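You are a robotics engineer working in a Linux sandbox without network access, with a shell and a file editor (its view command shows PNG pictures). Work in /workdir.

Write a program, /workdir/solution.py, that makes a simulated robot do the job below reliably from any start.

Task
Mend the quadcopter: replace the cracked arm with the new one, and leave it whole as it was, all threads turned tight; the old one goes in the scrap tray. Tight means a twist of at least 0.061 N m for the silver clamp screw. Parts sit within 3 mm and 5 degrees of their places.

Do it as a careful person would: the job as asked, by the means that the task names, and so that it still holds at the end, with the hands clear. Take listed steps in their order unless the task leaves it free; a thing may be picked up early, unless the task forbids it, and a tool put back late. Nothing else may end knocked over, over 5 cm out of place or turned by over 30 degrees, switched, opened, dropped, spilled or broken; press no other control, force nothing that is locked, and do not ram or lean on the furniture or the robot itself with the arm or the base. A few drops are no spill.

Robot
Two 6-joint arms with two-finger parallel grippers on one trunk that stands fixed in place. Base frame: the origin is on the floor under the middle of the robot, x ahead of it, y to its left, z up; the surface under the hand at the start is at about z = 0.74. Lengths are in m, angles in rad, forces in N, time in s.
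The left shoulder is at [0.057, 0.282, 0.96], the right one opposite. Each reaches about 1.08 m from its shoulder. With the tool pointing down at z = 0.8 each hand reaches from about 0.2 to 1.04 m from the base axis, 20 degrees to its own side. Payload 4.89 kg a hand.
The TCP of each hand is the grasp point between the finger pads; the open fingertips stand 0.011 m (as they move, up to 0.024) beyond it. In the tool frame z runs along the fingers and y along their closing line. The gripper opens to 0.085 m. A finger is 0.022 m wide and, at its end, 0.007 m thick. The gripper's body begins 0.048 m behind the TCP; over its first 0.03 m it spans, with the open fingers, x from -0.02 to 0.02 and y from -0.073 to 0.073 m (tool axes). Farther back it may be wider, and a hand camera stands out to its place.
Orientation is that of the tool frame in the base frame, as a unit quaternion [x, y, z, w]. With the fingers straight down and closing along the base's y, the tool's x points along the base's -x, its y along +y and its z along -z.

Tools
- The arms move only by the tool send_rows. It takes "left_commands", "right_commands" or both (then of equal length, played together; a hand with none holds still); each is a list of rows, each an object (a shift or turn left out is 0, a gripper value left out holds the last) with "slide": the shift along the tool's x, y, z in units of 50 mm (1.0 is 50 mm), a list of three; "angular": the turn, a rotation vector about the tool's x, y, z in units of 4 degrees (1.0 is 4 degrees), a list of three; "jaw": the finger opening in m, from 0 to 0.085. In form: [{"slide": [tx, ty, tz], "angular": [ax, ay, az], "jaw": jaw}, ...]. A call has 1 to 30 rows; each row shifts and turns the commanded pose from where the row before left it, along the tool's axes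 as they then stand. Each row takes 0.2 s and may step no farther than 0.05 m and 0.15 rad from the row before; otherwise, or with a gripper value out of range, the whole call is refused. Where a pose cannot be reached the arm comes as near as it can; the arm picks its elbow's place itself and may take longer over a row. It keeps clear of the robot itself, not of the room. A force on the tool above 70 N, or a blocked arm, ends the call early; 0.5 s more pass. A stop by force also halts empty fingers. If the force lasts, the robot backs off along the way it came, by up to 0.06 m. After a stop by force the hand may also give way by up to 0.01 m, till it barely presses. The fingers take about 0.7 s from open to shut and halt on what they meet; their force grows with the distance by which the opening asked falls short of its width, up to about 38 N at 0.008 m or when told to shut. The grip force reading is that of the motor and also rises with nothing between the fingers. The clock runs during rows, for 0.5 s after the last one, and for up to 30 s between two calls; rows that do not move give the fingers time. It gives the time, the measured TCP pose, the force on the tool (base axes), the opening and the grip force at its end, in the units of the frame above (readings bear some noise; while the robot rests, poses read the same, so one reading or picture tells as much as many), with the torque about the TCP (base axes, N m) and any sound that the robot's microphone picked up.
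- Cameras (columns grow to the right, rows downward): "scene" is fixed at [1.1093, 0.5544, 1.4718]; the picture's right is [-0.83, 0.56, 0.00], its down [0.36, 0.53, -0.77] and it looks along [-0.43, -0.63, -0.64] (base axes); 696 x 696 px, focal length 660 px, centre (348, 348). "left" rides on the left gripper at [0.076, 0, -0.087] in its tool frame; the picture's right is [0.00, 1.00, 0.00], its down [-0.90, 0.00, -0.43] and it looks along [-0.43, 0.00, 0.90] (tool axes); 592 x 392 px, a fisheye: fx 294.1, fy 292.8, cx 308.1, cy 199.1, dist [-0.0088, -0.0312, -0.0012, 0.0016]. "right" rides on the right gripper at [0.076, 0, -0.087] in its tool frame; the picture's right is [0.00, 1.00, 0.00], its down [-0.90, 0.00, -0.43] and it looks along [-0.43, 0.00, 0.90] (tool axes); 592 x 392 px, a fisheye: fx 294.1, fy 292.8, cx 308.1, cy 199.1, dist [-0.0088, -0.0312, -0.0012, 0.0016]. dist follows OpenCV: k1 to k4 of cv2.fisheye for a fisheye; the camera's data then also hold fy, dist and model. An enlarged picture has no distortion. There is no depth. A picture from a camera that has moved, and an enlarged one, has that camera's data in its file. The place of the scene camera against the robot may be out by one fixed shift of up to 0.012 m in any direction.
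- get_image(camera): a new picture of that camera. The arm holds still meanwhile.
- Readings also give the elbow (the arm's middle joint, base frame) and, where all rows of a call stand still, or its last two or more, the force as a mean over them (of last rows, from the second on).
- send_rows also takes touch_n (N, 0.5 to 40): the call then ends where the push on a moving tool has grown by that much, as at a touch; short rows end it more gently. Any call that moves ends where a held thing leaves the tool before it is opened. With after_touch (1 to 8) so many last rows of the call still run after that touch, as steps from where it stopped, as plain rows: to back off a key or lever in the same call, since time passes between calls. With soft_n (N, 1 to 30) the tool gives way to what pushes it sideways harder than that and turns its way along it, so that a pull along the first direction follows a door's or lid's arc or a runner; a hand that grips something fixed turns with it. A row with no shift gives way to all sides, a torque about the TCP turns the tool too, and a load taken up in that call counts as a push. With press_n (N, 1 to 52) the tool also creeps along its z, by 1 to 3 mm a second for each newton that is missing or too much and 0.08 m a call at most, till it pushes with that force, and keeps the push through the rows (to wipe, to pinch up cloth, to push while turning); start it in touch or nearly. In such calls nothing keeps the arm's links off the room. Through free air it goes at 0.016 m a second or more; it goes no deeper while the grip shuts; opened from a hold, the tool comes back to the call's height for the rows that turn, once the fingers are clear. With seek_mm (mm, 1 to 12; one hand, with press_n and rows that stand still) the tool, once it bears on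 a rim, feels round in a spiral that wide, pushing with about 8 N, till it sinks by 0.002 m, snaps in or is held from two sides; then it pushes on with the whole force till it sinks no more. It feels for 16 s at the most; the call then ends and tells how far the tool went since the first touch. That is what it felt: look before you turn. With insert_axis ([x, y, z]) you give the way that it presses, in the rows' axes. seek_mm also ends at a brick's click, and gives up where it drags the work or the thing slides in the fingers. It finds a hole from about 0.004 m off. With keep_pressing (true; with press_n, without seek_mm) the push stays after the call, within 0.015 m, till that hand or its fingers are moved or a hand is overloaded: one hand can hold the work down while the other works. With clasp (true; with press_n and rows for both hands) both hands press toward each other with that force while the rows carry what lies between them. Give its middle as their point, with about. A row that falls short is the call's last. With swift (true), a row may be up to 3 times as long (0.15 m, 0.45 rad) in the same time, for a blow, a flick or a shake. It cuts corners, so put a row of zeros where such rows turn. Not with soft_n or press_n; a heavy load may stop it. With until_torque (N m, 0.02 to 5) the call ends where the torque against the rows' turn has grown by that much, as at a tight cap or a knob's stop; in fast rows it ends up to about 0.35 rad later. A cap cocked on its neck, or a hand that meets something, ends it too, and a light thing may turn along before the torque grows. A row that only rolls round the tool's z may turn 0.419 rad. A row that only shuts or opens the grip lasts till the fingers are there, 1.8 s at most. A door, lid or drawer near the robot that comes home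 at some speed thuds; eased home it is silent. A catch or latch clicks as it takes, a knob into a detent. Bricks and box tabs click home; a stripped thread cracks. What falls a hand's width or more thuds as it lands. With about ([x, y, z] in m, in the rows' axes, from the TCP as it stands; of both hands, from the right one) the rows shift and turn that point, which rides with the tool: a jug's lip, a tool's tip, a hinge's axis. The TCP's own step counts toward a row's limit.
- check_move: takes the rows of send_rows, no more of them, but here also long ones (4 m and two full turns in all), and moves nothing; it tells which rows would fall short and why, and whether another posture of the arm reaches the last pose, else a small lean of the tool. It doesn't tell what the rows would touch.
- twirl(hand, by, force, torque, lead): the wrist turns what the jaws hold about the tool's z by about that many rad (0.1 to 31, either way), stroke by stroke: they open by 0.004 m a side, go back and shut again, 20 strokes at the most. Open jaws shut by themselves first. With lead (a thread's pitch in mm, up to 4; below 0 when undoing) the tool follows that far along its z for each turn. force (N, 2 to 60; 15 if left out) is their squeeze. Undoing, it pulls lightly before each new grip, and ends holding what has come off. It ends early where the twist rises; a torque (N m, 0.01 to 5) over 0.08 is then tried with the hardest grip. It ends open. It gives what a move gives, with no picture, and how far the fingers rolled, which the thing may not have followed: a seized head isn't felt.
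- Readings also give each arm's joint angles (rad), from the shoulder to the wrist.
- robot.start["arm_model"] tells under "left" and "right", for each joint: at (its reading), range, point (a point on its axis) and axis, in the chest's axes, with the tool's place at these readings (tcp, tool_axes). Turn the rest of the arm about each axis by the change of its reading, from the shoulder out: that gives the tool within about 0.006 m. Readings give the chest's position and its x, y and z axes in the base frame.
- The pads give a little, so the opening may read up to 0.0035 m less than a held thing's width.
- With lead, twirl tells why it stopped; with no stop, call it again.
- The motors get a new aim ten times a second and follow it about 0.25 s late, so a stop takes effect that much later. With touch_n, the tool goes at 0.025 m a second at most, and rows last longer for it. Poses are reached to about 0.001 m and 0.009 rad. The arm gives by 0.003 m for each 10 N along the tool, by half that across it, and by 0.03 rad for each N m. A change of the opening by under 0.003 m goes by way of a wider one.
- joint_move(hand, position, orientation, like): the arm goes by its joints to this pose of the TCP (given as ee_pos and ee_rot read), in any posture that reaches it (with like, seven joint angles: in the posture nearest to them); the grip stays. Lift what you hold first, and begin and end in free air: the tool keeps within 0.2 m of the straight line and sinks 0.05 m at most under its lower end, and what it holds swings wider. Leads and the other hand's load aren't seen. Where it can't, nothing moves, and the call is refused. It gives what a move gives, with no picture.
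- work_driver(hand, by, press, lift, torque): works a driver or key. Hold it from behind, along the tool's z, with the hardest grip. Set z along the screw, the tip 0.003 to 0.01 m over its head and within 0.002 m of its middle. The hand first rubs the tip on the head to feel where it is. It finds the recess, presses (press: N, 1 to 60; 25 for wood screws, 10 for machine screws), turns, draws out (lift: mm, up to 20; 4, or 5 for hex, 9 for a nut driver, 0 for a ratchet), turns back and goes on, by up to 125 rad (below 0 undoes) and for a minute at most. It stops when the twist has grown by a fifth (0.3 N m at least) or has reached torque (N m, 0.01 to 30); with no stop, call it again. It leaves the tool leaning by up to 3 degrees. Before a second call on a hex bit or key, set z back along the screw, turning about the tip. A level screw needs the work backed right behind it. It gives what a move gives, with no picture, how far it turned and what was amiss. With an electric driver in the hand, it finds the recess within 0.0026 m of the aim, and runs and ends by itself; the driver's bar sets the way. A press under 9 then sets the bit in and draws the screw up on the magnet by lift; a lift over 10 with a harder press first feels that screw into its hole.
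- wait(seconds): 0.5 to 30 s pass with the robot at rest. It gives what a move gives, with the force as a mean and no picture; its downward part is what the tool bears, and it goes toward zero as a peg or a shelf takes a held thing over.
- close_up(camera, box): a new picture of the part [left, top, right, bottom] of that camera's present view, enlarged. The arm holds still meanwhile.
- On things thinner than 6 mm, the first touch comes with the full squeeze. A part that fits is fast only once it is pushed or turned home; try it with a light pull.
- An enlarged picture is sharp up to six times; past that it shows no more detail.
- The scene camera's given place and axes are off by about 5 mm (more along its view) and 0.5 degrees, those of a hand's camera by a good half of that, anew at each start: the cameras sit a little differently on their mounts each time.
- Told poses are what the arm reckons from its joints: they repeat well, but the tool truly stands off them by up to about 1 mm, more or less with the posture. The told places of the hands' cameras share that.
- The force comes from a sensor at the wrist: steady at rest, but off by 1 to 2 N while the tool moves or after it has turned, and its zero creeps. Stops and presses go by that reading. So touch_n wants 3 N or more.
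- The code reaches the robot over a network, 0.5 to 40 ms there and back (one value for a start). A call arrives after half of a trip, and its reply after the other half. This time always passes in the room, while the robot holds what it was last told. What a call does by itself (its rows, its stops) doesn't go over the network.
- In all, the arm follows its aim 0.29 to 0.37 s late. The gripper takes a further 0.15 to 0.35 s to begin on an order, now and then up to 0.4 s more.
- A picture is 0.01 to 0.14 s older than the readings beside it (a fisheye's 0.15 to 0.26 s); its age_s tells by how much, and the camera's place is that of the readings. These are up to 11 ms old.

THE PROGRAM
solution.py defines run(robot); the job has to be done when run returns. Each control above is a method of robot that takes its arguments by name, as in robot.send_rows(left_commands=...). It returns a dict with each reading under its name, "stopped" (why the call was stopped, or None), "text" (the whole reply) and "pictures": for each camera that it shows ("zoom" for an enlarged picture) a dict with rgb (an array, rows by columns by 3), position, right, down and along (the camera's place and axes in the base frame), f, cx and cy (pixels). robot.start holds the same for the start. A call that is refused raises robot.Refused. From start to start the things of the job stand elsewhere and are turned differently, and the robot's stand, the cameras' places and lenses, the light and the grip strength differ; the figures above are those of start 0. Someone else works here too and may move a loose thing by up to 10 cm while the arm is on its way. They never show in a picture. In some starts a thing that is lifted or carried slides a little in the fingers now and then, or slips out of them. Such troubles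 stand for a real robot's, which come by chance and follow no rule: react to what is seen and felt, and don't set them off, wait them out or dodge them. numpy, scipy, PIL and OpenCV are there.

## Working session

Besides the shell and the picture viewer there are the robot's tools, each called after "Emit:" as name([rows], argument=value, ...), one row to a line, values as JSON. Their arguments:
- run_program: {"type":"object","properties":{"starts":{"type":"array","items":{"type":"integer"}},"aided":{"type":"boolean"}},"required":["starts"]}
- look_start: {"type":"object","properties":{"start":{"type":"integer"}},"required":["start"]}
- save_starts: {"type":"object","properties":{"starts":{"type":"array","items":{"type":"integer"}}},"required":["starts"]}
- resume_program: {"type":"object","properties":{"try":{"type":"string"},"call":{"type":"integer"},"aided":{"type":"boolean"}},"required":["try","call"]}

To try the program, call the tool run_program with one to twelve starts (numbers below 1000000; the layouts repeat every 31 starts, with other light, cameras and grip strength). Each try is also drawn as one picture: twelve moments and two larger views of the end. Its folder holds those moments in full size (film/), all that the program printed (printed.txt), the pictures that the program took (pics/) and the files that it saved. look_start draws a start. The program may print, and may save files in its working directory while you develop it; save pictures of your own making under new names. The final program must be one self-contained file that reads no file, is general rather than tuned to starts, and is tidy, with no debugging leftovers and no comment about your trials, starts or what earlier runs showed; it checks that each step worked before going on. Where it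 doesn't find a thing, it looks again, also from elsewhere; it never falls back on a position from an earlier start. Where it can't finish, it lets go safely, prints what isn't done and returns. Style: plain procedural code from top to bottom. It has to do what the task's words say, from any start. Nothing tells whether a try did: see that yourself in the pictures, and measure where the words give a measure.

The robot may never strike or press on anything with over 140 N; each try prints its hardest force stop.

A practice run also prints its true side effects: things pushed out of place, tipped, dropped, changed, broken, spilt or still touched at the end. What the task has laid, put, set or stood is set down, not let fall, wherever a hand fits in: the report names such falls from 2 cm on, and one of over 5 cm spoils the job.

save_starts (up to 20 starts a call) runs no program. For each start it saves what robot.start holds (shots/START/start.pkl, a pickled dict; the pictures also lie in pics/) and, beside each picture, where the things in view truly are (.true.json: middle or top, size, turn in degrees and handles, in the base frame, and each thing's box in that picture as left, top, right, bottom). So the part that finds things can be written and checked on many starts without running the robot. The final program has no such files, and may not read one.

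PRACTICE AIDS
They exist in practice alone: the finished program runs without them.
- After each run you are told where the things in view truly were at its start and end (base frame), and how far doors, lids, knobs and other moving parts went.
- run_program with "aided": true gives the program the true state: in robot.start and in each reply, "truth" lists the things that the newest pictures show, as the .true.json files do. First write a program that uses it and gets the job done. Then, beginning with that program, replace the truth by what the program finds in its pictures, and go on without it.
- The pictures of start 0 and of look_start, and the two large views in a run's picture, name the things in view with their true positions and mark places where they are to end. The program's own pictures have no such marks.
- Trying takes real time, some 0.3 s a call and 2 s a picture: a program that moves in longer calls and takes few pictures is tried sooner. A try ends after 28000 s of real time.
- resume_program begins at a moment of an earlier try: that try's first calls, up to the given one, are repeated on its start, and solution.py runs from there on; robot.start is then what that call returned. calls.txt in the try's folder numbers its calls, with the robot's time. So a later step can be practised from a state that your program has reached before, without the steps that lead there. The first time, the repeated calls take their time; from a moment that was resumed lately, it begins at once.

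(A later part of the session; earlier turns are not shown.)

```bash
cd /workdir; wc -l src/*.py; cat src/a_vision.py
```

```text
  321 src/a_vision.py
  218 src/b_motion.py
  518 src/c_job.py
 1055 src/final.py
 2112 total
"""Replaces the cracked arm of a quadcopter with one hand.

The fingers undo the two clamp screws, set the clamp aside with the screws in it, lay the cracked
arm in the tray, seat the new arm, put the clamp back and turn the screws tight.

Poses are 4 x 4 matrices in the base frame. Seat, arms and clamp share one frame when assembled:
its origin is on top of the arm's plate at the middle hole, x runs out to the motor and z is up.
"""
from types import SimpleNamespace

import cv2
import numpy as np
from scipy.optimize import least_squares
from scipy.spatial.transform import Rotation

MM = 0.001
UP = np.array([0.0, 0.0, 1.0])


# ---------------------------------------------------------------- poses

def shift(x=0.0, y=0.0, z=0.0):
    pose = np.eye(4)
    pose[:3, 3] = x, y, z
    return pose


def turn(x=0.0, y=0.0, z=0.0):
    pose = np.eye(4)
    pose[:3, :3] = Rotation.from_rotvec([x, y, z]).as_matrix()
    return pose


def nudge(pose, step):
    return pose @ shift(*step[:3]) @ turn(*step[3:])


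def carry(pose, points):
    return points @ pose[:3, :3].T + pose[:3, 3]


def between(first, second):
    return np.linalg.inv(first) @ second


def rotvec(pose):
    return Rotation.from_matrix(pose[:3, :3]).as_rotvec()


def distance(first, second):
    return np.linalg.norm(first[:3, 3] - second[:3, 3])


# ---------------------------------------------------------------- shapes, in mm

ANY, DARK, GREEN, ORANGE, RED = (0, 0, 0), (-0.7, -0.3, 0), (-0.7, 1, -0.3), (1, 0, -0.6), (1, -1, 0)


def edges(corners, z, tint, depth=0, gap=1.5):
    """Edge points along a line and its mirror image: place, outward normal, up, the side's depth, colour."""
    rows = []
    for a, b in zip(np.array(corners[:-1], float), np.array(corners[1:], float)):
        length = np.linalg.norm(b - a)
        count = int(np.ceil(length / gap))
        nx, ny = (a[1] - b[1]) / length, (b[0] - a[0]) / length
        for x, y in a + np.outer((np.arange(count) + 0.5) / count, b - a):
            rows += [[x * MM, s * y * MM, z * MM, nx, s * ny, 0, *UP, depth * MM, *tint] for s in (1, -1)]
    return np.array(rows)


def ring(x, z, radius, count=24, tint=ANY, depth=0):
    angles = np.arange(count) * 2 * np.pi / count
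    return np.array([[(x + radius * c) * MM, radius * s * MM, z * MM, c, s, 0, *UP, depth * MM, *tint]
                     for c, s in zip(np.cos(angles), np.sin(angles))])


def placed(pose, shape):
    return np.c_[carry(pose, shape[:, :3]), shape[:, 3:6] @ pose[:3, :3].T, shape[:, 6:9] @ pose[:3, :3].T,
                 shape[:, 9:]]


def spots(xs, ys, z):
    """A grid of points and its mirror image."""
    return np.array([[x, s * y, z] for x in xs for y in ys for s in (1, -1)]) * MM


def four_times(points):
    hub = shift(-69 * MM)
    return np.vstack([carry(hub @ turn(z=k * np.pi / 2) @ np.linalg.inv(hub), points) for k in range(4)])


SCREWS = (13, -13)
HEADS = {x: ring(x, 15.45, 4, 32) for x in SCREWS}
RAILS = np.vstack([edges([(-20, 11.6), (20, 11.6)], 2.8, GREEN, 10),
                   edges([(-21.05, 9.4), (-21.05, 11.2)], 2.8, GREEN, 8.8, 0.25),
                   edges([(21.05, 11.2), (21.05, 9.8)], 2.8, GREEN, 10, 0.2)])
CLAMP = np.vstack([edges([(-18, 8.1), (18, 8.1)], 11, RED), ring(0, 11, 2.75)]
                  + [edges(end, 11, tint, depth, 1) for end in ([(-21, 0), (-21, 5)], [(21, 5), (21, 0)])
                     for tint, depth in ((ANY, 0), (RED, 11))])
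SCREWED_CLAMP = np.vstack([CLAMP, RAILS, *HEADS.values()])
ROOT = np.vstack([edges([(-25.1, 0), (-25.1, 7)], 0, DARK, 6, 0.7), edges([(-24, 8), (26, 8)], 0, DARK, 6)])
NECK = edges([(26, 8), (70, 8), (77.7, 13.6)], 0, DARK, 6)
PLUG = edges([(24, 0), (24, 4.7), (30.3, 4.7), (30.3, 0)], 2.7, ORANGE, 2.7, 0.8)
MOTOR = ring(90, 18, 14, 48, DARK, 16)
FOOT = np.vstack([ring(90, -6.5, 10.5, 32, GREEN), ring(90, -17.5, 5.5, 16, GREEN, 0.5)])
PROFILE = placed(turn(x=np.pi / 2), np.vstack([
    edges([(70, -6), (-25, -6), (-25, 0), (23, 0)], 8, DARK, 16, 1),
    edges([(24, 0), (24, 2.7), (30.3, 2.7), (30.3, 0)], 4.7, ORANGE, 9.4, 0.4),
    edges([(31, 1.6), (76, 1.6), (76, 18), (104, 18), (104, 3)], 0, DARK, 0, 1),
    edges([(100.5, -7), (95.5, -18), (84.5, -18), (79.5, -7)], 0, GREEN, 0, 0.5)])[::2])
ARM_ROOT = np.vstack([ROOT, PLUG] + [ring(x, 0, 2.8, 12) for x in (-13, 0, 13)])
ARM = np.vstack([ARM_ROOT, NECK, ring(90, 18.7, 12.3, 32)])
TRAY = np.vstack([edges(side, 30, RED, 30, 4)
                  for side in ([(-92, 0), (-92, 40)], [(-82, 50), (82, 50)], [(92, 40), (92, 0)])])

# Colour patterns: (colour, whether it shows there, points). The first entry seeds the search.
QUAD_LOOK = [("red", True, spots([60, 65], [0, 4], 2)),
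             ("red", True, four_times(spots([-19, -6, 6, 19], [5], 11))),
             ("dark", True, four_times(spots([-40, -30, 36], [4], 0))),
             ("dark", False, four_times(spots([20, 40, 60], [24], -18)))]
CLAMP_LOOK = [("red", True, spots([-6, 6], [0, 5], 11)),
              ("red", True, spots([-19, 19], [0, 5], 11)),
              ("red", False, np.vstack([spots([-15, 0, 15], [14], 8), spots([-28, 28], [0, 5], 8)])),
              ("dark", False, spots([-32, 36], [0, 5], 0))]
TRAY_LOOK = [("red", True, spots(range(-84, 85, 21), [20, 32, 44], 25)),
             ("red", False, np.vstack([spots(range(-80, 81, 40), [58, 70], 25),
                                       spots([-116, -102, 102, 116], [10, 35], 25)]))]

SEAT_HEIGHT = 24 * MM
BOARD_HEIGHT = 6 * MM
ARM_LYING = shift(z=8.6 * MM) @ turn(y=-0.105)


def way(look, shape, resting, tilt=None):
    """A way for a thing to lie: its colours, its outline, its pose over the table and how it is rolled."""
    return SimpleNamespace(look=look, shape=shape, resting=resting, tilt=tilt)


def arm_way(band, degrees):
    """An arm that is rolled about its length. The band is its colour where the cracked one has tape."""
    tilt = shift(z=-3 * MM) @ turn(x=np.radians(degrees)) @ shift(z=3 * MM)
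    plug, foot = ("orange", spots([26, 28], [0, 2], 2.7)), ("green", spots([87, 93], [0, 3], -13))
    mark, shape = {0: (plug, ARM), 48: (plug, np.vstack([ARM_ROOT, NECK, MOTOR])), 93: (foot, PROFILE)}.get(
        abs(degrees), (foot, np.vstack([ROOT, NECK, FOOT])))
    body = [mark, ("dark", np.vstack([spots([73], [0, 5], -3), spots([78, 102], [5, 11], -3)])),
            (band, spots([60, 65], [4], -3)),
            ("dark", spots([-21, -7, 7, 20], [0, 5], -3)), ("dark", spots([35, 43, 52], [5], -3))]
    beside = np.vstack([spots([10, 30, 40, 50, 60], [15], -3), spots([115], [0, 8], -3)])
    look = [(colour, True, carry(tilt, points)) for colour, points in body] + [("dark", False, beside)]
    return way(look, placed(tilt, shape), shift(z=(20 if degrees else 13) * MM) @ turn(y=-0.05), tilt)


ROLLS = (0, 48, -48, 93, -93, 140, -140, 180)
WAYS = {"quadcopter": [way(QUAD_LOOK, SCREWED_CLAMP, shift(z=SEAT_HEIGHT))],
        "clamp": [way(CLAMP_LOOK, CLAMP, np.eye(4))],
        "scrap tray": [way(TRAY_LOOK, TRAY, np.eye(4))],
        "cracked arm": [arm_way("red", degrees) for degrees in ROLLS],
        "new arm": [arm_way("dark", degrees) for degrees in ROLLS]}


# ---------------------------------------------------------------- seeing

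def develop(picture, mount=None):
    """Adds the camera's pose, corrected by its mount, and the logarithm of the colours."""
    pose = shift(*picture["position"])
    pose[:3, :3] = np.transpose([picture["right"], picture["down"], picture["along"]])
    smooth = cv2.GaussianBlur(np.asarray(picture["rgb"], np.float32), (0, 0), 0.7)
    return dict(picture, pose=pose if mount is None else pose @ mount, smooth=smooth, log=np.log(smooth + 25))


def project(picture, points):
    x, y, z = np.moveaxis(carry(np.linalg.inv(picture["pose"]), points), -1, 0)
    if picture.get("model") == "fisheye":
        radius = np.hypot(x, y) + 1e-9
        angle = np.minimum(np.arctan2(radius, z), 1.5)
        scale = angle * np.polyval([*picture["dist"][::-1], 1], angle ** 2) / radius
    else:
        scale = 1 / np.maximum(z, 1e-3)
    return np.stack([picture["cx"] + picture["f"] * scale * x,
                     picture["cy"] + picture.get("fy", picture["f"]) * scale * y], -1) - 0.5


def sample(image, pixels, border=cv2.BORDER_CONSTANT):
    return cv2.remap(image, pixels.astype(np.float32), None, cv2.INTER_LINEAR, borderMode=border)


def ramp(values, low, high):
    return np.clip((values - low) / (high - low), 0, 1)


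def colour_maps(picture):
    r, g, b = np.moveaxis(picture["smooth"], -1, 0)
    warm = (r - g) / (r + 15)
    light = np.percentile(r, 80)
    return {"red": ramp(warm, 0.1, 0.3) * ramp((g - b) / (np.abs(r - b) + 5), 0.3, 0.18),
            "orange": ramp(warm, 0.12, 0.28) * ramp((g - b) / (np.abs(r - b) + 5), 0.05, 0.15) * ramp(r, 70, 120),
            "green": ramp((g - np.maximum(r, b)) / (g + 15), 0.04, 0.14) * ramp((g - b) / (g + 15), 0.15, 0.3),
            "wood": ramp((r - b) / (r + 15), 0.25, 0.35),
            "dark": ramp(np.maximum(r, g) / light, 0.75, 0.5) * ramp((r - b) / (r + 15), 0.4, 0.25)}


def coverage(picture, colour, points):
    """The share of the points that show a colour; there may be many sets of them."""
    if "maps" not in picture:
        picture["maps"] = colour_maps(picture)
    pixels = project(picture, points)
    return sample(picture["maps"][colour], pixels.reshape(-1, *pixels.shape[-2:])).mean(1).reshape(points.shape[:-2])


def likeness(picture, look, pose):
    shares = [(coverage(picture, colour, carry(pose, points)), shows) for colour, shows, points in look]
    return np.prod([share if shows else 1 - share for share, shows in shares])


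def search(picture, look, resting, around, radius, avoid=()):
    """Finds a colour pattern at any heading near a place. Resting gives its height and its slant."""
    look = [(colour, shows, carry(resting, points)) for colour, shows, points in look]
    key_colour, _, key_points = look[0]
    middle = key_points.mean(0)
    step = np.clip(np.ptp(key_points[:, 0]) / 30, 2 * MM, 5 * MM)
    line = np.arange(-radius, radius, step)
    grid = np.stack(np.meshgrid(around[0] + line, around[1] + line, [middle[2]]), -1)
    seeds = np.array([coverage(picture, key_colour, row) for row in grid]) > 0.35
    width = 2 * int(np.linalg.norm(key_points - middle, axis=1).min() / step) + 1
    seeds = grid[cv2.dilate(seeds.astype(np.uint8), np.ones((width, width), np.uint8)) > 0]
    for place in avoid:
        seeds = seeds[np.linalg.norm(seeds[:, 0, :2] - place[:2], axis=1) > 0.02]
    best, best_score = None, 0.05
    for yaw in np.radians(np.arange(0, 360, 4)):
        places, scores = seeds[::len(seeds) // 30000 + 1], 1.0
        for colour, shows, points in look[1:] + look[:1]:
            if len(places):
                share = coverage(picture, colour, places + carry(turn(z=yaw), points - middle))
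                scores = scores * (share if shows else 1 - share)
                places, scores = places[scores > best_score], scores[scores > best_score]
        if len(places):
            best_score = scores.max()
            best = shift(*places[scores.argmax(), 0]) @ turn(z=yaw) @ shift(*-middle) @ resting
    return best


def outline(picture, shape, pose):
    """A shape's edge points as this camera sees them, their normals in the picture and pixels per metre."""
    eye = between(pose, picture["pose"])[:3, 3]
    tops, sideways, up, depth = np.split(shape[:, :10], [3, 6, 9], 1)
    low = (np.sum((eye - tops) * sideways, 1) * np.sum((eye - tops) * up, 1) > 0)[:, None]
    points = tops - low * depth * up
    pixels, along, out = (project(picture, carry(pose, points + 1e-4 * step))
                          for step in (0, np.cross(up, sideways), sideways + np.sign(depth) * (1 - 2 * low) * up))
    normals = (along - pixels)[:, ::-1] * [1, -1]
    normals *= np.sign(np.sum(normals * (out - pixels), 1))[:, None]
    normals /= np.linalg.norm(normals, axis=1)[:, None] + 1e-12
    return points, normals, picture["f"] / np.linalg.norm(eye - points.mean(0))


def contrast(picture, pixels, across, tints):
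    step = (sample(picture["log"], pixels - across, cv2.BORDER_REPLICATE)
            - sample(picture["log"], pixels + across, cv2.BORDER_REPLICATE))
    inside = np.all((pixels > 0) & (pixels < picture["log"].shape[1::-1]), -1)
    return inside * np.where(tints.any(1), np.maximum(np.sum(step * tints, -1), 0), np.sqrt(np.mean(step ** 2, -1)))


def scan(picture, shape, pose, reach, swing):
    """Slides and turns a shape in its own plane to where its outline best lies on edges."""
    step = max(reach / 10, 0.3 * MM)
    line = np.arange(-reach, reach + step / 2, step)
    slides = np.stack(np.meshgrid(line, line, [0.0]), -1).reshape(-1, 3)
    middle = shape[:, :3].mean(0)
    count = int(swing * np.abs(shape[:, 0] - middle[0]).max() / step / 1.5 + 0.5)
    best, best_score = pose, 0.0
    for yaw in np.arange(-count, count + 1) * swing / max(count, 1):
        turned = pose @ shift(*middle) @ turn(z=yaw) @ shift(*-middle)
        points, normals, scale = outline(picture, shape, turned)
        pixels = project(picture, carry(turned, slides[:, None] + points))
        strength = contrast(picture, pixels, normals * max(1.2, 0.8 * step * scale), shape[:, 10:])
        scores = np.mean(strength / (strength + 0.25), 1)
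        if scores.max() > best_score:
            best, best_score = turned @ shift(*slides[scores.argmax()]), scores.max()
    return best


def match(picture, shape, pose, reach):
    """Pairs a shape's points with the nearest strong edges of a picture."""
    points, normals, scale = outline(picture, shape, pose)
    offsets = np.linspace(-1, 1, 41)
    pixels = project(picture, carry(pose, points)) + offsets[:, None, None] * max(reach * scale, 2.5) * normals
    strength = contrast(picture, pixels, 1.2 * normals, shape[:, 10:])
    peaks = np.zeros_like(strength)
    peaks[1:-1] = strength[1:-1] * (strength[1:-1] >= np.maximum(strength[2:], strength[:-2]))
    pick = np.argmax(peaks * np.exp(-offsets ** 2)[:, None], 0), np.arange(len(points))
    found = peaks[pick] > 0.07
    return points[found], pixels[pick][found], normals[found] / max(0.4, 0.08 * MM * scale)


def misfit(picture, pairs, pose):
    points, pixels, weighted_normals = pairs
    return np.sum((project(picture, carry(pose, points)) - pixels) * weighted_normals, 1)


def softened(errors):
    return np.sign(errors) * np.sqrt(np.log1p(errors ** 2)) / 3


def settle(pictures, pairs, start, guess, play):
    """The pose that best explains paired edges, kept within its play of the guess."""
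    def errors(step):
        pose = nudge(start, step * play)
        away = between(guess, pose)
        return np.concatenate([softened(misfit(picture, found, pose)) for picture, found in zip(pictures, pairs)]
                              + [np.r_[away[:3, 3], rotvec(away)] / play])
    return nudge(start, least_squares(errors, np.zeros(6), max_nfev=25).x * play)


def fit(picture, shape, guess, reach, swing, rise=0.05 * MM, pitch=0.001, roll=0.001):
    """Fits a shape to a picture. Gives its pose and the share of its outline that was seen."""
    pose = scan(picture, shape, guess, reach, swing)
    play = np.array([0.05, 0.05, rise, roll, pitch, 1.0 if swing else 0.001])
    for near in (max(reach / 4, 0.8 * MM), max(reach / 8, 0.5 * MM), 0.4 * MM):
        pairs = match(picture, shape, pose, near)
        pose = settle([picture], [pairs], pose, guess, play)
    return pose, np.sum(np.abs(misfit(picture, pairs, pose)) < 2.5) / len(shape)
```

```bash
cd /workdir; cat src/b_motion.py
```

```text
# ---------------------------------------------------------------- moving
# A hand's pose has its origin at the TCP, z up the fingers and x pointing away from its camera.

TOOL = np.diag([-1.0, 1.0, -1.0, 1.0])
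FINGERTIP = 24 * MM
WRIST_LIMIT = 3.0
CLEAR_HEIGHT = 0.125
SURVEY_HEIGHT = 0.33
REST = [{"slide": [0, 0, 0]}] * 2


def reading(bot, name):
    return np.array(bot.now[f"{bot.hand}_{name}"])


def hand_pose(bot):
    return shift(*reading(bot, "ee_pos")) @ turn(*Rotation.from_quat(reading(bot, "ee_rot")).as_rotvec()) @ TOOL


def posture(hand, pose):
    """How far the wrist is rolled at a pose of the hand, the reach to spare and the elbow's axis."""
    side = 1 if hand == "left" else -1
    wrist = pose[:3, 3] + 0.242 * pose[:3, 2] - [0.06, 0.42 * side, 0.96]
    bearing = np.arctan2(wrist[1], wrist[0]) + side * np.arcsin(min(1, 0.1333 / np.hypot(*wrist[:2])))
    axis = np.array([-np.sin(bearing), np.cos(bearing), 0])
    ahead = np.cross(axis, pose[:3, 2])
    span = np.linalg.norm(wrist - 0.0997 * ahead / np.linalg.norm(ahead) + side * 0.1333 * axis)
    return np.arctan2(axis @ pose[:3, 0], axis @ pose[:3, 1]), 0.8172 - span, axis


def wrist_roll(bot, pose):
    return posture(bot.hand, pose)[0]


def rolled_to(bot, pose, angle):
    return pose @ turn(z=angle - wrist_roll(bot, pose))


def reachable(bot, pose, pivot=None):
    """The pose, leaned about a point and rolled as little as the arm needs."""
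    pivot = carry(pose, -FINGERTIP * UP) if pivot is None else pivot
    for _ in range(45):
        _, spare, axis = posture(bot.hand, pose)
        if spare > 0.012:
            break
        pose = shift(*pivot) @ turn(*-np.radians(1) * axis) @ shift(*-pivot) @ pose
    return rolled_to(bot, pose, np.clip(wrist_roll(bot, pose), -WRIST_LIMIT, WRIST_LIMIT))


def roll_rows(angle, pace=0.41):
    count = int(np.ceil(abs(angle) / pace))
    return [{"angular": [0, 0, float(-angle / count / np.radians(4))]} for _ in range(count)]


def line_rows(start, goal, step=0.045):
    change = between(start, goal)
    angle = rotvec(change)
    count = int(np.ceil(max(1, np.linalg.norm(change[:3, 3]) / step, np.linalg.norm(angle) / 0.14)))
    return [{"slide": (carry(TOOL @ turn(*-angle * i / count), change[:3, 3]) / count / 0.05).tolist(),
             "angular": (carry(TOOL, angle) / count / np.radians(4)).tolist()} for i in range(count)]


def send(bot, rows, **options):
    """Plays rows. Tells whether they ended at a touch or a twist, and notes where a held thing was lost."""
    for first in range(0, len(rows), 30):
        bot.now = bot.robot.send_rows(**{f"{bot.hand}_commands": rows[first:first + 30]}, **options)
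        why = bot.now["stopped"]
        if why and "left the tool" in why:
            bot.near = hand_pose(bot)
            break
        if why and "asked" in why:
            return True
        if why:
            raise RuntimeError(f"the hand met something ({why})")
    return False


def move(bot, *goals, step=0.045, jaw=None, **options):
    rows, start = [], hand_pose(bot)
    for goal in goals:
        roll = wrist_roll(bot, goal) - wrist_roll(bot, start)
        if abs(roll) > 0.3:
            rows += roll_rows(roll)
            start = start @ turn(z=roll)
        rows += line_rows(start, goal, step)
        start = goal
    if jaw is not None:
        rows[0]["jaw"] = jaw
    touched = send(bot, rows + REST, **options)
    if bot.now["stopped"] and not touched:
        return move(bot, *goals, step=step, jaw=jaw, **options)
    return touched


def raised(pose, by):
    return shift(z=by) @ pose


def travel(bot, goal, jaw=None):
    """Moves to a pose over the top of the things on the table."""
    clear = bot.table + CLEAR_HEIGHT
    tops = [reachable(bot, raised(pose, clear - pose[2, 3])) for pose in (hand_pose(bot), goal) if pose[2, 3] < clear]
    return move(bot, *tops, goal, jaw=jaw)


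def arrive(bot, goal, step=0.02, jaw=None):
    """Moves straight to a pose and makes up for what the arm falls short."""
    for _ in range(3):
        move(bot, goal, step=step, jaw=jaw)
        if distance(hand_pose(bot), goal) < 0.35 * MM:
            break


def lower(bot, goal, force=3):
    """Goes gently toward a pose. Tells whether it touched on the way."""
    return move(bot, goal, step=2.5 * MM, touch_n=force)


def rise(bot, by, step=0.015):
    return move(bot, reachable(bot, raised(hand_pose(bot), by)), step=step)


def set_jaw(bot, opening):
    send(bot, [{"jaw": opening}])


def holds(bot):
    return reading(bot, "finger_force") > 5 and reading(bot, "width") > 2 * MM


def grips(bot, width):
    return holds(bot) and abs(reading(bot, "width") - width) < 2 * MM


def lifts_freely(bot, by, pull):
    """Lifts what is held a little, and puts it back if the quadcopter hangs on it with that pull."""
    send(bot, 2 * REST)
    start, before = hand_pose(bot), reading(bot, "ft_force")[2]
    send(bot, line_rows(start, raised(start, by), 2 * MM) + 3 * REST)
    if before - reading(bot, "ft_force")[2] < pull:
        return True
    move(bot, start, step=2 * MM)
    return False


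# ---------------------------------------------------------------- looking

def snap(bot):
    """The hand camera's whole picture."""
    bot.lens = develop(bot.robot.get_image(camera=bot.hand)["pictures"][bot.hand], bot.mount)
    bot.camera = between(hand_pose(bot), bot.lens["pose"])
    return bot.lens


def zoom(bot, pose, shape, margin=0.015):
    """An enlarged picture from the hand camera of where a shape is expected."""
    low, high = shape[:, :3].min(0), shape[:, :3].max(0)
    middle = carry(pose, (low + high) / 2)
    lens = dict(bot.lens, pose=hand_pose(bot) @ bot.camera)
    limits = np.array(lens["log"].shape[1::-1])
    half = lens["f"] * (np.linalg.norm(high - low) / 2 + margin) / np.linalg.norm(middle - lens["pose"][:3, 3])
    half = int(np.clip(half, 48, limits.min() // 2))
    x, y = np.clip(project(lens, middle), half, limits - half).astype(int).tolist()
    reply = bot.robot.close_up(camera=bot.hand, box=[x - half, y - half, x + half, y + half])
    return develop(reply["pictures"]["zoom"], bot.mount)


def measure(bot, shape, guess, reach, swing, **play):
    return fit(zoom(bot, guess, shape, reach + 0.006), shape, guess, reach, swing, **play)


def survey(bot, place):
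    """Takes a picture from high over a place on the table."""
    spot = np.array([place[0], place[1], bot.table])
    travel(bot, reachable(bot, rolled_to(bot, shift(*spot + SURVEY_HEIGHT * UP), 0), spot))
    return snap(bot)


def sightings(bot, picture, ways, around, radius):
    """The poses and ways in which a thing may lie in a picture, the likeliest first."""
    found = [(search(picture, lie.look, raised(lie.resting, bot.table), around, radius, bot.avoid), lie)
             for lie in ways]
    return sorted((pair for pair in found if pair[0] is not None),
                  key=lambda pair: -likeness(picture, pair[1].look, pair[0]))


def likely_places(bot, ways, near):
    """Where to look for a thing: where it was, where the scene camera sees it, then all over the table."""
    if near is not None:
        yield near[:3, 3]
    for places in ([(0.5, 0.25), (0.5, 0.0)], [(0.5, -0.25), (0.75, -0.25)], [(0.8, 0.0), (0.8, 0.25)]):
        scene = develop(bot.robot.get_image(camera="scene")["pictures"]["scene"])
        yield from [pose[:3, 3] for pose, _ in sightings(bot, scene, ways, (0.65, 0.0), 0.55)[:1]]
        yield from places


def locate(bot, name, near=None, **play):
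    """Finds a thing by its colours from high up, and makes sure of it by its outline. Gives its pose and way."""
    for place in likely_places(bot, WAYS[name], near):
        seen = sightings(bot, survey(bot, place), WAYS[name], place, 0.3)
        if seen and np.linalg.norm(seen[0][0][:2, 3] - place[:2]) > 0.07:
            place = seen[0][0][:3, 3]
            seen = sightings(bot, survey(bot, place), WAYS[name], place, 0.2)
        best, best_score = None, 0.15
        for guess, lie in seen:
            picture = zoom(bot, guess, lie.shape, 0.035)
            middle = lie.look[0][2].mean(0)
            for yaw in (0, np.pi):
                start = guess @ shift(*middle) @ turn(z=yaw) @ shift(*-middle)
                pose, share = fit(picture, lie.shape, start, 0.012, 0.15, **play)
                score = share * likeness(bot.lens, lie.look, pose)
                if share > 0.35 and score > best_score:
                    best, best_score = (pose, lie), score
        if best:
            return best
    raise RuntimeError(f"the {name} was not found")
```

```bash
cd /workdir; cat src/c_job.py
```

```text
# ---------------------------------------------------------------- the quadcopter

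HEAD_TOP = 16 * MM
PART_WIDTH = 16 * MM
PART_OPENING = 26 * MM


def stow_hand(bot, hand):
    working, bot.hand = bot.hand, hand
    move(bot, shift(0.35, 0.55 if hand == "left" else -0.55, bot.table + SURVEY_HEIGHT))
    bot.hand = working


def suits(hand, seat):
    roll, spare, _ = posture(hand, raised(seat, 0.06))
    return abs(roll) < WRIST_LIMIT and spare > 0.012


def calibrate_camera(bot):
    """Looks at the clamp from all round to learn how the camera sits on its mount."""
    views = []
    marks = spots([-21, 21], [10], 11)
    for roll, ahead, height in ((0, 0.02, 0.12), (0, 0, 0.06), (2.1, 0, 0.06), (-2.1, 0, 0.06), (-2.8, 0.07, 0.07)):
        move(bot, reachable(bot, rolled_to(bot, raised(bot.seat, height), roll) @ shift(ahead)), jaw=0.06)
        picture = zoom(bot, bot.seat, SCREWED_CLAMP, 0.02)
        fits = [fit(picture, SCREWED_CLAMP, raised(bot.seat, z), 0.014, 0.03, rise=0.01) for z in (-0.006, 0, 0.006)]
        pose, share = max(fits, key=lambda found: found[1])
        if share > 0.5:
            views.append((picture, project(picture, carry(pose, marks))))
    if len(views) < 4:
        return False

    def unpack(values):
        return (nudge(np.eye(4), values[:6] * np.repeat([0.003, 0.005], 3)),
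                bot.seat @ shift(*values[6:9] * 0.01) @ turn(z=values[9] * 0.1))

    def errors(values):
        mount, seat = unpack(values)
        misses = [(project(dict(picture, pose=picture["pose"] @ mount), carry(seat, marks)) - pixels) / picture["f"]
                  for picture, pixels in views]
        return np.r_[np.ravel(misses) / 0.001, values]

    solution = least_squares(errors, np.zeros(10))
    if np.abs(solution.fun[:-10]).max() > 6:
        return False
    mount, bot.seat = unpack(solution.x)
    bot.mount = bot.mount @ mount
    return True


def feel_height(bot):
    """Touches a screw's head, since pictures alone mix up the height of the camera and of the work."""
    head = reachable(bot, bot.seat @ shift(SCREWS[0] * MM, 0, HEAD_TOP + FINGERTIP))
    move(bot, raised(head, 0.016), jaw=0.003)
    if not lower(bot, raised(head, -0.014)):
        return False
    error = hand_pose(bot)[2, 3] - head[2, 3]
    camera = hand_pose(bot) @ bot.camera
    bot.mount = bot.mount @ between(camera, raised(camera, error))
    bot.seat = raised(bot.seat, error)
    bot.table = bot.seat[2, 3] - SEAT_HEIGHT
    rise(bot, 0.02)
    return True


def find_cracked_arm(bot):
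    stow_hand(bot, "right")
    for _ in range(3):
        bot.seat, _ = locate(bot, "quadcopter", rise=0.002)
        if bot.hand == "left" and not suits("left", bot.seat) and suits("right", bot.seat):
            stow_hand(bot, "left")
            bot.hand, bot.mount = "right", np.eye(4)
        elif calibrate_camera(bot) and feel_height(bot):
            bot.avoid = carry(bot.seat, four_times(spots([0, 27], [0], 0))[4:])
            return
    raise RuntimeError("the clamp could not be measured")


def check_seat(bot, shape=RAILS):
    """Measures the seat anew, as the quadcopter has some play on its board."""
    seat, share = measure(bot, shape, bot.seat, 0.004, 0.04)
    if share < 0.5:
        move(bot, reachable(bot, bot.seat @ shift(0.09, 0, 0.09)), step=0.02)
        seat, share = measure(bot, shape, bot.seat, 0.02, 0.25, rise=0.002)
    if share < 0.5:
        raise RuntimeError("the quadcopter is no longer in its place")
    bot.seat = seat


def look_at_clamp(bot):
    travel_near(bot, reachable(bot, bot.seat @ shift(0.03, 0, 0.065)))
    check_seat(bot, np.vstack([RAILS, CLAMP]))


def travel_near(bot, goal, jaw=None):
    """Goes straight to a pose close by, else over the top."""
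    (move if distance(hand_pose(bot), goal) < 0.08 else travel)(bot, goal, jaw=jaw)


# ---------------------------------------------------------------- the screws

HEAD_WIDTH = 7.7 * MM
HEAD_OPENING = 13.5 * MM
STROKE = 5.7
LEAD = 0.8 * MM / (2 * np.pi)
TIGHT = 0.075


def straddle(bot, x):
    """Puts the open fingertips on either side of a screw's head. Gives that pose."""
    for _ in range(3):
        look_at_clamp(bot)
        head = rolled_to(bot, bot.seat @ shift(x * MM, 0, HEAD_TOP - 4 * MM + FINGERTIP), 0)
        arrive(bot, raised(head, 0.018), jaw=HEAD_OPENING)
        lower(bot, head)
        if hand_pose(bot)[2, 3] - head[2, 3] < 2 * MM:
            return head
        rise(bot, 0.02)
    raise RuntimeError("the fingers do not get round a screw's head")


def stroke(bot, head, start, angle, pace=0.41, **options):
    """Takes the head with the wrist rolled to start and turns it, following its thread."""
    send(bot, [{"jaw": HEAD_OPENING}] + roll_rows(start - wrist_roll(bot, hand_pose(bot))))
    climb = LEAD * angle
    rows = line_rows(hand_pose(bot), raised(head, max(0, -climb)) @ turn(z=start)) + [{"jaw": 0.0}]
    if options:
        send(bot, rows)
        rows = []
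    half = roll_rows(angle / 2, pace)
    follow = line_rows(head, raised(head, climb))
    return send(bot, rows + (half + follow if angle > 0 else follow + half) + half, **options)


def leave_screw(bot):
    set_jaw(bot, HEAD_OPENING)
    rise(bot, 0.02)


def undo_screw(bot, x, strokes):
    head = straddle(bot, x)
    for _ in range(strokes + 4):
        stroke(bot, head, -STROKE / 2, STROKE)
        if grips(bot, HEAD_WIDTH):
            strokes -= 1
            head = raised(head, 0.3 * MM)
            if strokes <= 0 and lifts_freely(bot, 4 * MM, 1.8):
                rise(bot, -3 * MM)
                leave_screw(bot)
                return
    raise RuntimeError("a screw does not come free")


def feels_tight(bot, head):
    """Tries the twist in short strokes, allowing for how the sensor drifts as the wrist rolls."""
    idle = []
    for angle in (-0.8, 0.7):
        send(bot, [{"jaw": HEAD_OPENING}] + roll_rows(angle - wrist_roll(bot, hand_pose(bot))))
        idle.append(reading(bot, "ft_torque")[2])
    drift = (idle[0] - idle[1]) / 1.5
    limit = float(TIGHT + max(0.6 * drift, 0.1 * drift))
    return any(stroke(bot, head, start, -0.7, 0.09, until_torque=limit) and grips(bot, HEAD_WIDTH)
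               for start in (0.7, 0.35, 0.0))


def drive_screw(bot, x, strokes):
    """Turns a screw in until the fingertips slip on its head. Tells whether it then feels tight."""
    head = straddle(bot, x)
    for _ in range(strokes):
        stroke(bot, head, STROKE / 2, -STROKE)
    tight = feels_tight(bot, head)
    leave_screw(bot)
    return tight


def head_is_down(bot, x):
    """Looks at a head from the side, where one that stood high would seem to be off its hole."""
    move(bot, raised(hand_pose(bot), 0.008), jaw=0.06, step=0.001)
    picture = zoom(bot, bot.seat, CLAMP)
    clamp, _ = fit(picture, CLAMP, bot.seat, 0.004, 0.04)
    head, share = fit(picture, HEADS[x], clamp, 0.004, 0)
    return share > 0.4 and distance(head, clamp) < 1 * MM


def undo_screws(bot, strokes=5):
    for x in SCREWS:
        undo_screw(bot, x, strokes)


def tighten_screws(bot):
    tight = [any(drive_screw(bot, x, strokes) and head_is_down(bot, x) for strokes in (6, 3, 3)) for x in SCREWS[::-1]]
    if not all(tight):
        raise RuntimeError(f"{tight.count(False)} of the screws did not prove tight")


# ---------------------------------------------------------------- the clamp

CLAMP_GRIP = shift(z=4 * MM + FINGERTIP)


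def in_hand(bot, shape, held, slants=(0.0,)):
    """Measures how a held part sits in the hand; None if it isn't there."""
    if not grips(bot, PART_WIDTH):
        return None
    hand = hand_pose(bot)
    picture = zoom(bot, hand @ held, shape)
    pads = hand @ shift(z=4 * MM - FINGERTIP)
    fits = [fit(picture, shape, pads @ turn(y=slant) @ between(pads, hand @ held), 0.008, 0.02,
                rise=0.002, pitch=0.05) for slant in slants]
    pose, share = max(fits, key=lambda found: found[1])
    return between(hand, pose) if share > 0.5 else None


def grip_clamp(bot, clamp):
    grip = reachable(bot, clamp @ CLAMP_GRIP)
    arrive(bot, raised(grip, 0.03), jaw=PART_OPENING)
    lower(bot, grip)
    set_jaw(bot, 0.0)
    return grips(bot, PART_WIDTH)


def release(bot, by=0.04):
    if holds(bot):
        bot.near = hand_pose(bot)
    set_jaw(bot, float(reading(bot, "width")) + 0.01)
    rise(bot, by)


def set_clamp_aside(bot):
    """Stands the clamp, with its screws in it, on the freer side of the arm."""
    move(bot, reachable(bot, bot.seat @ shift(0.04, 0, 0.1)))
    picture, room = snap(bot), spots(range(-30, 31, 10), [0, 10, 20], 0)
    spot = min((bot.seat @ shift(0.006, side, BOARD_HEIGHT - SEAT_HEIGHT) for side in (-0.055, 0.055)),
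               key=lambda place: coverage(picture, "dark", carry(place, room)))
    for _ in range(3):
        look_at_clamp(bot)
        if grip_clamp(bot, bot.seat) and lifts_freely(bot, 8 * MM, 3.5):
            break
        release(bot)
        undo_screws(bot, 1)
    else:
        raise RuntimeError("the clamp does not come off")
    down = reachable(bot, spot @ CLAMP_GRIP)
    rise(bot, 0.021, step=0.005)
    move(bot, raised(down, 0.047), raised(down, 0.014), step=0.012)
    lower(bot, raised(down, -0.005))
    bot.clamp = hand_pose(bot) @ np.linalg.inv(CLAMP_GRIP)
    release(bot, 0.05)


def find_clamp(bot):
    for _ in range(3):
        travel_near(bot, reachable(bot, bot.clamp @ shift(0.03, 0, 0.08)))
        clamp, share = measure(bot, CLAMP, bot.clamp, 0.008, 0.2, rise=0.001)
        if share > 0.5:
            return clamp
        bot.clamp, _ = locate(bot, "clamp", bot.clamp, rise=0.004)
    raise RuntimeError("the clamp does not stand upright")


def put_clamp_back(bot):
    for _ in range(4):
        bot.clamp = find_clamp(bot)
        held = np.linalg.inv(CLAMP_GRIP)
        if grip_clamp(bot, bot.clamp):
            above = raised(bot.seat, 0.023) @ CLAMP_GRIP
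            rise(bot, above[2, 3] - hand_pose(bot)[2, 3], step=0.006)
            move(bot, above, step=0.012)
            held = in_hand(bot, CLAMP, held)
            if held is not None:
                lower_onto_pin(bot, held, 0.016)
                bot.clamp = bot.seat
            elif grips(bot, PART_WIDTH):
                move(bot, raised(bot.clamp, 0.04) @ CLAMP_GRIP, step=0.012)
                lower(bot, raised(bot.clamp, -0.005) @ CLAMP_GRIP)
        release(bot)
        move(bot, reachable(bot, bot.seat @ shift(0.03, 0, 0.065)))
        check_seat(bot)
        if is_seated(bot, CLAMP):
            return
    raise RuntimeError("the clamp does not sit on the arm")


def lower_onto_pin(bot, held, height):
    """Lowers a held part onto the seat, feeling round a little if it catches. Gives the gap that is left."""
    home = bot.seat @ np.linalg.inv(held)
    for x, y in ((0, 0), (0.6, 0), (-0.6, 0), (0, 0.6), (0, -0.6), (0, 0)):
        aim = home @ shift(x * MM, y * MM)
        arrive(bot, raised(aim, height), step=0.008)
        lower(bot, raised(aim, -0.004), force=5)
        gap = hand_pose(bot)[2, 3] - home[2, 3]
        if gap < 2 * MM or not grips(bot, PART_WIDTH):
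            break
    return gap


def is_seated(bot, shape):
    pose, share = measure(bot, shape, bot.seat, 0.004, 0.1, rise=0.003, pitch=0.01)
    off = between(bot.seat, pose)
    return share > 0.5 and np.linalg.norm(off[:3, 3]) < 1.5 * MM and np.linalg.norm(rotvec(off)) < 0.06


# ---------------------------------------------------------------- the arms

ARM_GRIP_HEIGHT = FINGERTIP - 10 * MM
ARM_MIDDLE = 41 * MM
CARRY_HEIGHT = 0.078


def find_arm(bot, name):
    return locate(bot, name, bot.near, rise=0.006, pitch=0.08)


def front(bot):
    """The free place on the table in front of the seat."""
    return rolled_to(bot, bot.seat @ shift(0.2, 0, -SEAT_HEIGHT), 0)


def grip_places(bot, picture, arm):
    """Places along a loose arm for the fingers, those with the most room first."""
    def crowding(x):
        beside = carry(arm, spots(range(x - 12, x + 13, 4), [12, 16, 20], 0))
        wider = carry(arm, spots(range(x - 18, x + 19, 6), [20, 28, 36], 0))
        beside[:, 2], wider[:, 2] = bot.table + 0.012, bot.table + 0.03
        return coverage(picture, "wood", beside) + coverage(picture, "red", wider) + abs(x - 45) / 1000
    return sorted((45, 51, 57, 36, 15, 0, -12), key=crowding)


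def look_at_arm(bot, arm, shape):
    travel(bot, reachable(bot, arm @ shift(0.08, 0, 0.1)), jaw=0.024)
    picture = zoom(bot, arm, shape)
    return (picture, *fit(picture, shape, arm, 0.01, 0.08, rise=0.008, pitch=0.08, roll=0.02))


def pick_arm(bot, arm, shape):
    """Picks up a loose arm. Gives how it sits in the hand, or None if the fingers did not get it."""
    bot.near = arm
    picture, arm, share = look_at_arm(bot, arm, shape)
    places = grip_places(bot, picture, arm)
    while share > 0.4 and places:
        along = shift(places[0] * MM, 0, ARM_GRIP_HEIGHT)
        places = [x for x in places if abs(x - places[0]) > 8]
        move(bot, reachable(bot, arm @ along) @ shift(z=0.04), step=0.02)
        arm, share = measure(bot, shape, arm, 0.005, 0.04, rise=0.003, pitch=0.03, roll=0.01)
        if share < 0.4:
            break
        grip = reachable(bot, arm @ along)
        arrive(bot, grip @ shift(z=0.036))
        if lower(bot, grip):
            rise(bot, 0.5 * MM)
        if between(grip, hand_pose(bot))[2, 3] < 6 * MM:
            set_jaw(bot, 0.0)
            if holds(bot):
                held = between(hand_pose(bot), arm)
                rise(bot, 0.03 if between(bot.seat, grip)[0, 3] > 0.08 else 0.08, step=0.006)
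                return shift(held[0, 3], 0, held[2, 3]) @ turn(y=rotvec(held)[1])
            release(bot)
            break
        move(bot, grip @ shift(z=0.04), step=0.02)
    return None


def carry_arm(bot, goal):
    """Carries the held arm low to over a pose, turning it in front of the quadcopter. Tells whether it is held."""
    start = hand_pose(bot)
    height = max(start[2, 3], goal[2, 3], bot.table + CARRY_HEIGHT)
    ahead = np.r_[front(bot)[:2, 3], height]
    poses = [raised(start, height - start[2, 3]), shift(*ahead - start[:3, 3]) @ start,
             shift(*ahead - goal[:3, 3]) @ goal, raised(goal, height - goal[2, 3])]
    for pose in poses:
        if holds(bot):
            move(bot, reachable(bot, pose), step=0.03)
    return holds(bot)


def set_down(bot, pose):
    """Lowers what is held until it touches, at about that pose of the hand."""
    if not lower(bot, raised(pose, -0.02)) and holds(bot):
        raise RuntimeError("there is nothing to set the arm down on")


def lift_cracked_arm(bot):
    along = shift(45 * MM, 0, ARM_GRIP_HEIGHT)
    for _ in range(3):
        travel_near(bot, raised(bot.seat @ along, 0.045))
        check_seat(bot)
        arrive(bot, raised(bot.seat @ along, 0.02), jaw=PART_OPENING)
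        lower(bot, bot.seat @ along)
        set_jaw(bot, 0.0)
        if grips(bot, PART_WIDTH) and lifts_freely(bot, 8 * MM, 3.5) and lifts_freely(bot, 10 * MM, 3.5):
            return np.linalg.inv(along)
        release(bot)
    raise RuntimeError("the cracked arm does not come out")


def find_tray(bot, near):
    tray, _ = locate(bot, "scrap tray", near)
    return min(tray, tray @ turn(z=np.pi), key=lambda pose: abs(wrist_roll(bot, pose)))


def tray_is_at(bot, tray):
    """Whether the tray's floor shows on both sides of the held arm, and its sides where they should be."""
    picture = snap(bot)
    seen, share = fit(picture, TRAY, tray, 0.01, 0.05)
    floor = carry(tray, spots(range(-60, 21, 10), [25, 32, 39], 4))
    return share > 0.25 and abs(between(tray, seen)[1, 3]) < 0.008 and coverage(picture, "red", floor) > 0.6


def scrap_cracked_arm(bot):
    tray = find_tray(bot, None)
    held, resting = lift_cracked_arm(bot), ON_FOOT
    for _ in range(8):
        if holds(bot):
            down = reachable(bot, tray @ shift(-ARM_MIDDLE, 0, 4 * MM) @ resting @ np.linalg.inv(held))
            if carry_arm(bot, down) and tray_is_at(bot, tray):
                set_down(bot, down)
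                if tray_is_at(bot, tray):
                    release(bot, 0.06)
        tray = find_tray(bot, tray)
        if not holds(bot):
            if coverage(bot.lens, "dark", carry(tray, spots(range(-80, 81, 4), range(2, 41, 4), 12))) > 0.06:
                return
            arm, lie = find_arm(bot, "cracked arm")
            held, resting = pick_arm(bot, arm, lie.shape), lie.resting
    raise RuntimeError("the cracked arm does not lie in the tray")


def stand_arm_up(bot, arm, lie):
    """Takes an arm that lies on its side by the motor, with the hand aslant, and swings it onto its foot."""
    _, arm, share = look_at_arm(bot, arm, lie.shape)
    if share < 0.5:
        return
    arm = raised(arm, bot.table + 14 * MM - (arm @ shift(90 * MM, 0, -8 * MM))[2, 3])
    upright = arm @ shift(0, 3 * MM * lie.side, -8 * MM) @ turn(x=-np.pi / 2 * lie.side)
    grip = (arm @ shift(90 * MM, 16 * MM * lie.side, -12 * MM) @ turn(x=-0.6 * lie.side)
            @ turn(z=-np.pi / 2 * lie.side) @ shift(z=FINGERTIP))
    move(bot, grip @ shift(z=0.07), jaw=0.042)
    arrive(bot, grip @ shift(z=0.03))
    lower(bot, grip)
    set_jaw(bot, 0.0)
    if grips(bot, 28 * MM):
        down = front(bot) @ shift(-ARM_MIDDLE) @ ON_FOOT @ between(upright, grip)
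        move(bot, raised(grip, 0.04), raised(down, 0.025), step=0.008)
        set_down(bot, down)
    release(bot, 0.06)


def seat_new_arm(bot, held):
    """Puts the held arm in the seat, if the fingers are clear of its root. Tells whether it sits there."""
    waiting = reachable(bot, bot.seat @ shift(0.05, 0, 0.028) @ np.linalg.inv(held))
    if held[0, 3] > -0.033 or not carry_arm(bot, waiting):
        return False
    move(bot, waiting)
    held = in_hand(bot, ARM_ROOT, held, (0.0, -0.15, 0.15))
    if held is None or held[0, 3] > -0.033 or abs(rotvec(held)[1]) > 0.2:
        return False
    check_seat(bot)
    move(bot, raised(bot.seat, 0.022) @ np.linalg.inv(held), step=0.012)
    if lower_onto_pin(bot, held, 0.016) > 2 * MM:
        return False
    release(bot)
    check_seat(bot)
    return is_seated(bot, ARM)


def fit_new_arm(bot):
    bot.near = front(bot)
    for _ in range(12):
        arm, lie = find_arm(bot, "new arm")
        aside = front(bot) @ shift(-ARM_MIDDLE) @ lie.resting
        if lie.side and distance(arm, aside) < 0.05 and abs(wrist_roll(bot, arm)) < 0.5:
            stand_arm_up(bot, arm, lie)
            continue
        held = pick_arm(bot, arm, lie.shape)
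        if grips(bot, PART_WIDTH) and lie.shape is ARM and seat_new_arm(bot, held):
            return
        if holds(bot):
            down = aside @ turn(x=0.7 if lie.shape is ARM_UNDERSIDE else 0) @ np.linalg.inv(held)
            if carry_arm(bot, down):
                set_down(bot, down)
                release(bot)
    raise RuntimeError("the new arm does not sit in its place")


# ---------------------------------------------------------------- the job

def let_go(bot):
    """Sets down whatever is held, opens the fingers and lifts the hand clear."""
    if holds(bot):
        pose = hand_pose(bot)
        lower(bot, raised(pose, bot.table + FINGERTIP - pose[2, 3]))
        set_jaw(bot, min(0.085, float(reading(bot, "width")) + 0.007))
    rise(bot, max(0.0, bot.table + 0.2 - hand_pose(bot)[2, 3]), step=0.03)


def run(robot):
    bot = SimpleNamespace(robot=robot, now=robot.start, hand="left", mount=np.eye(4), table=0.74, avoid=(), near=None)
    steps = [("find the cracked arm", find_cracked_arm),
             ("undo the screws", undo_screws),
             ("take off the clamp", set_clamp_aside),
             ("lay the cracked arm in the tray", scrap_cracked_arm),
             ("fit the new arm", fit_new_arm),
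             ("put the clamp back", put_clamp_back),
             ("tighten the screws", tighten_screws)]
    for index, (_, step) in enumerate(steps):
        try:
            step(bot)
        except (RuntimeError, robot.Refused) as trouble:
            print(f"Stopped, as {trouble}. Not done: {', '.join(name for name, _ in steps[index:])}.")
            break
    else:
        print("The new arm is fitted, both screws are tight and the cracked arm lies in the tray.")
    try:
        let_go(bot)
    except (RuntimeError, robot.Refused) as trouble:
        print(f"The hand is not clear, as {trouble}.")
```

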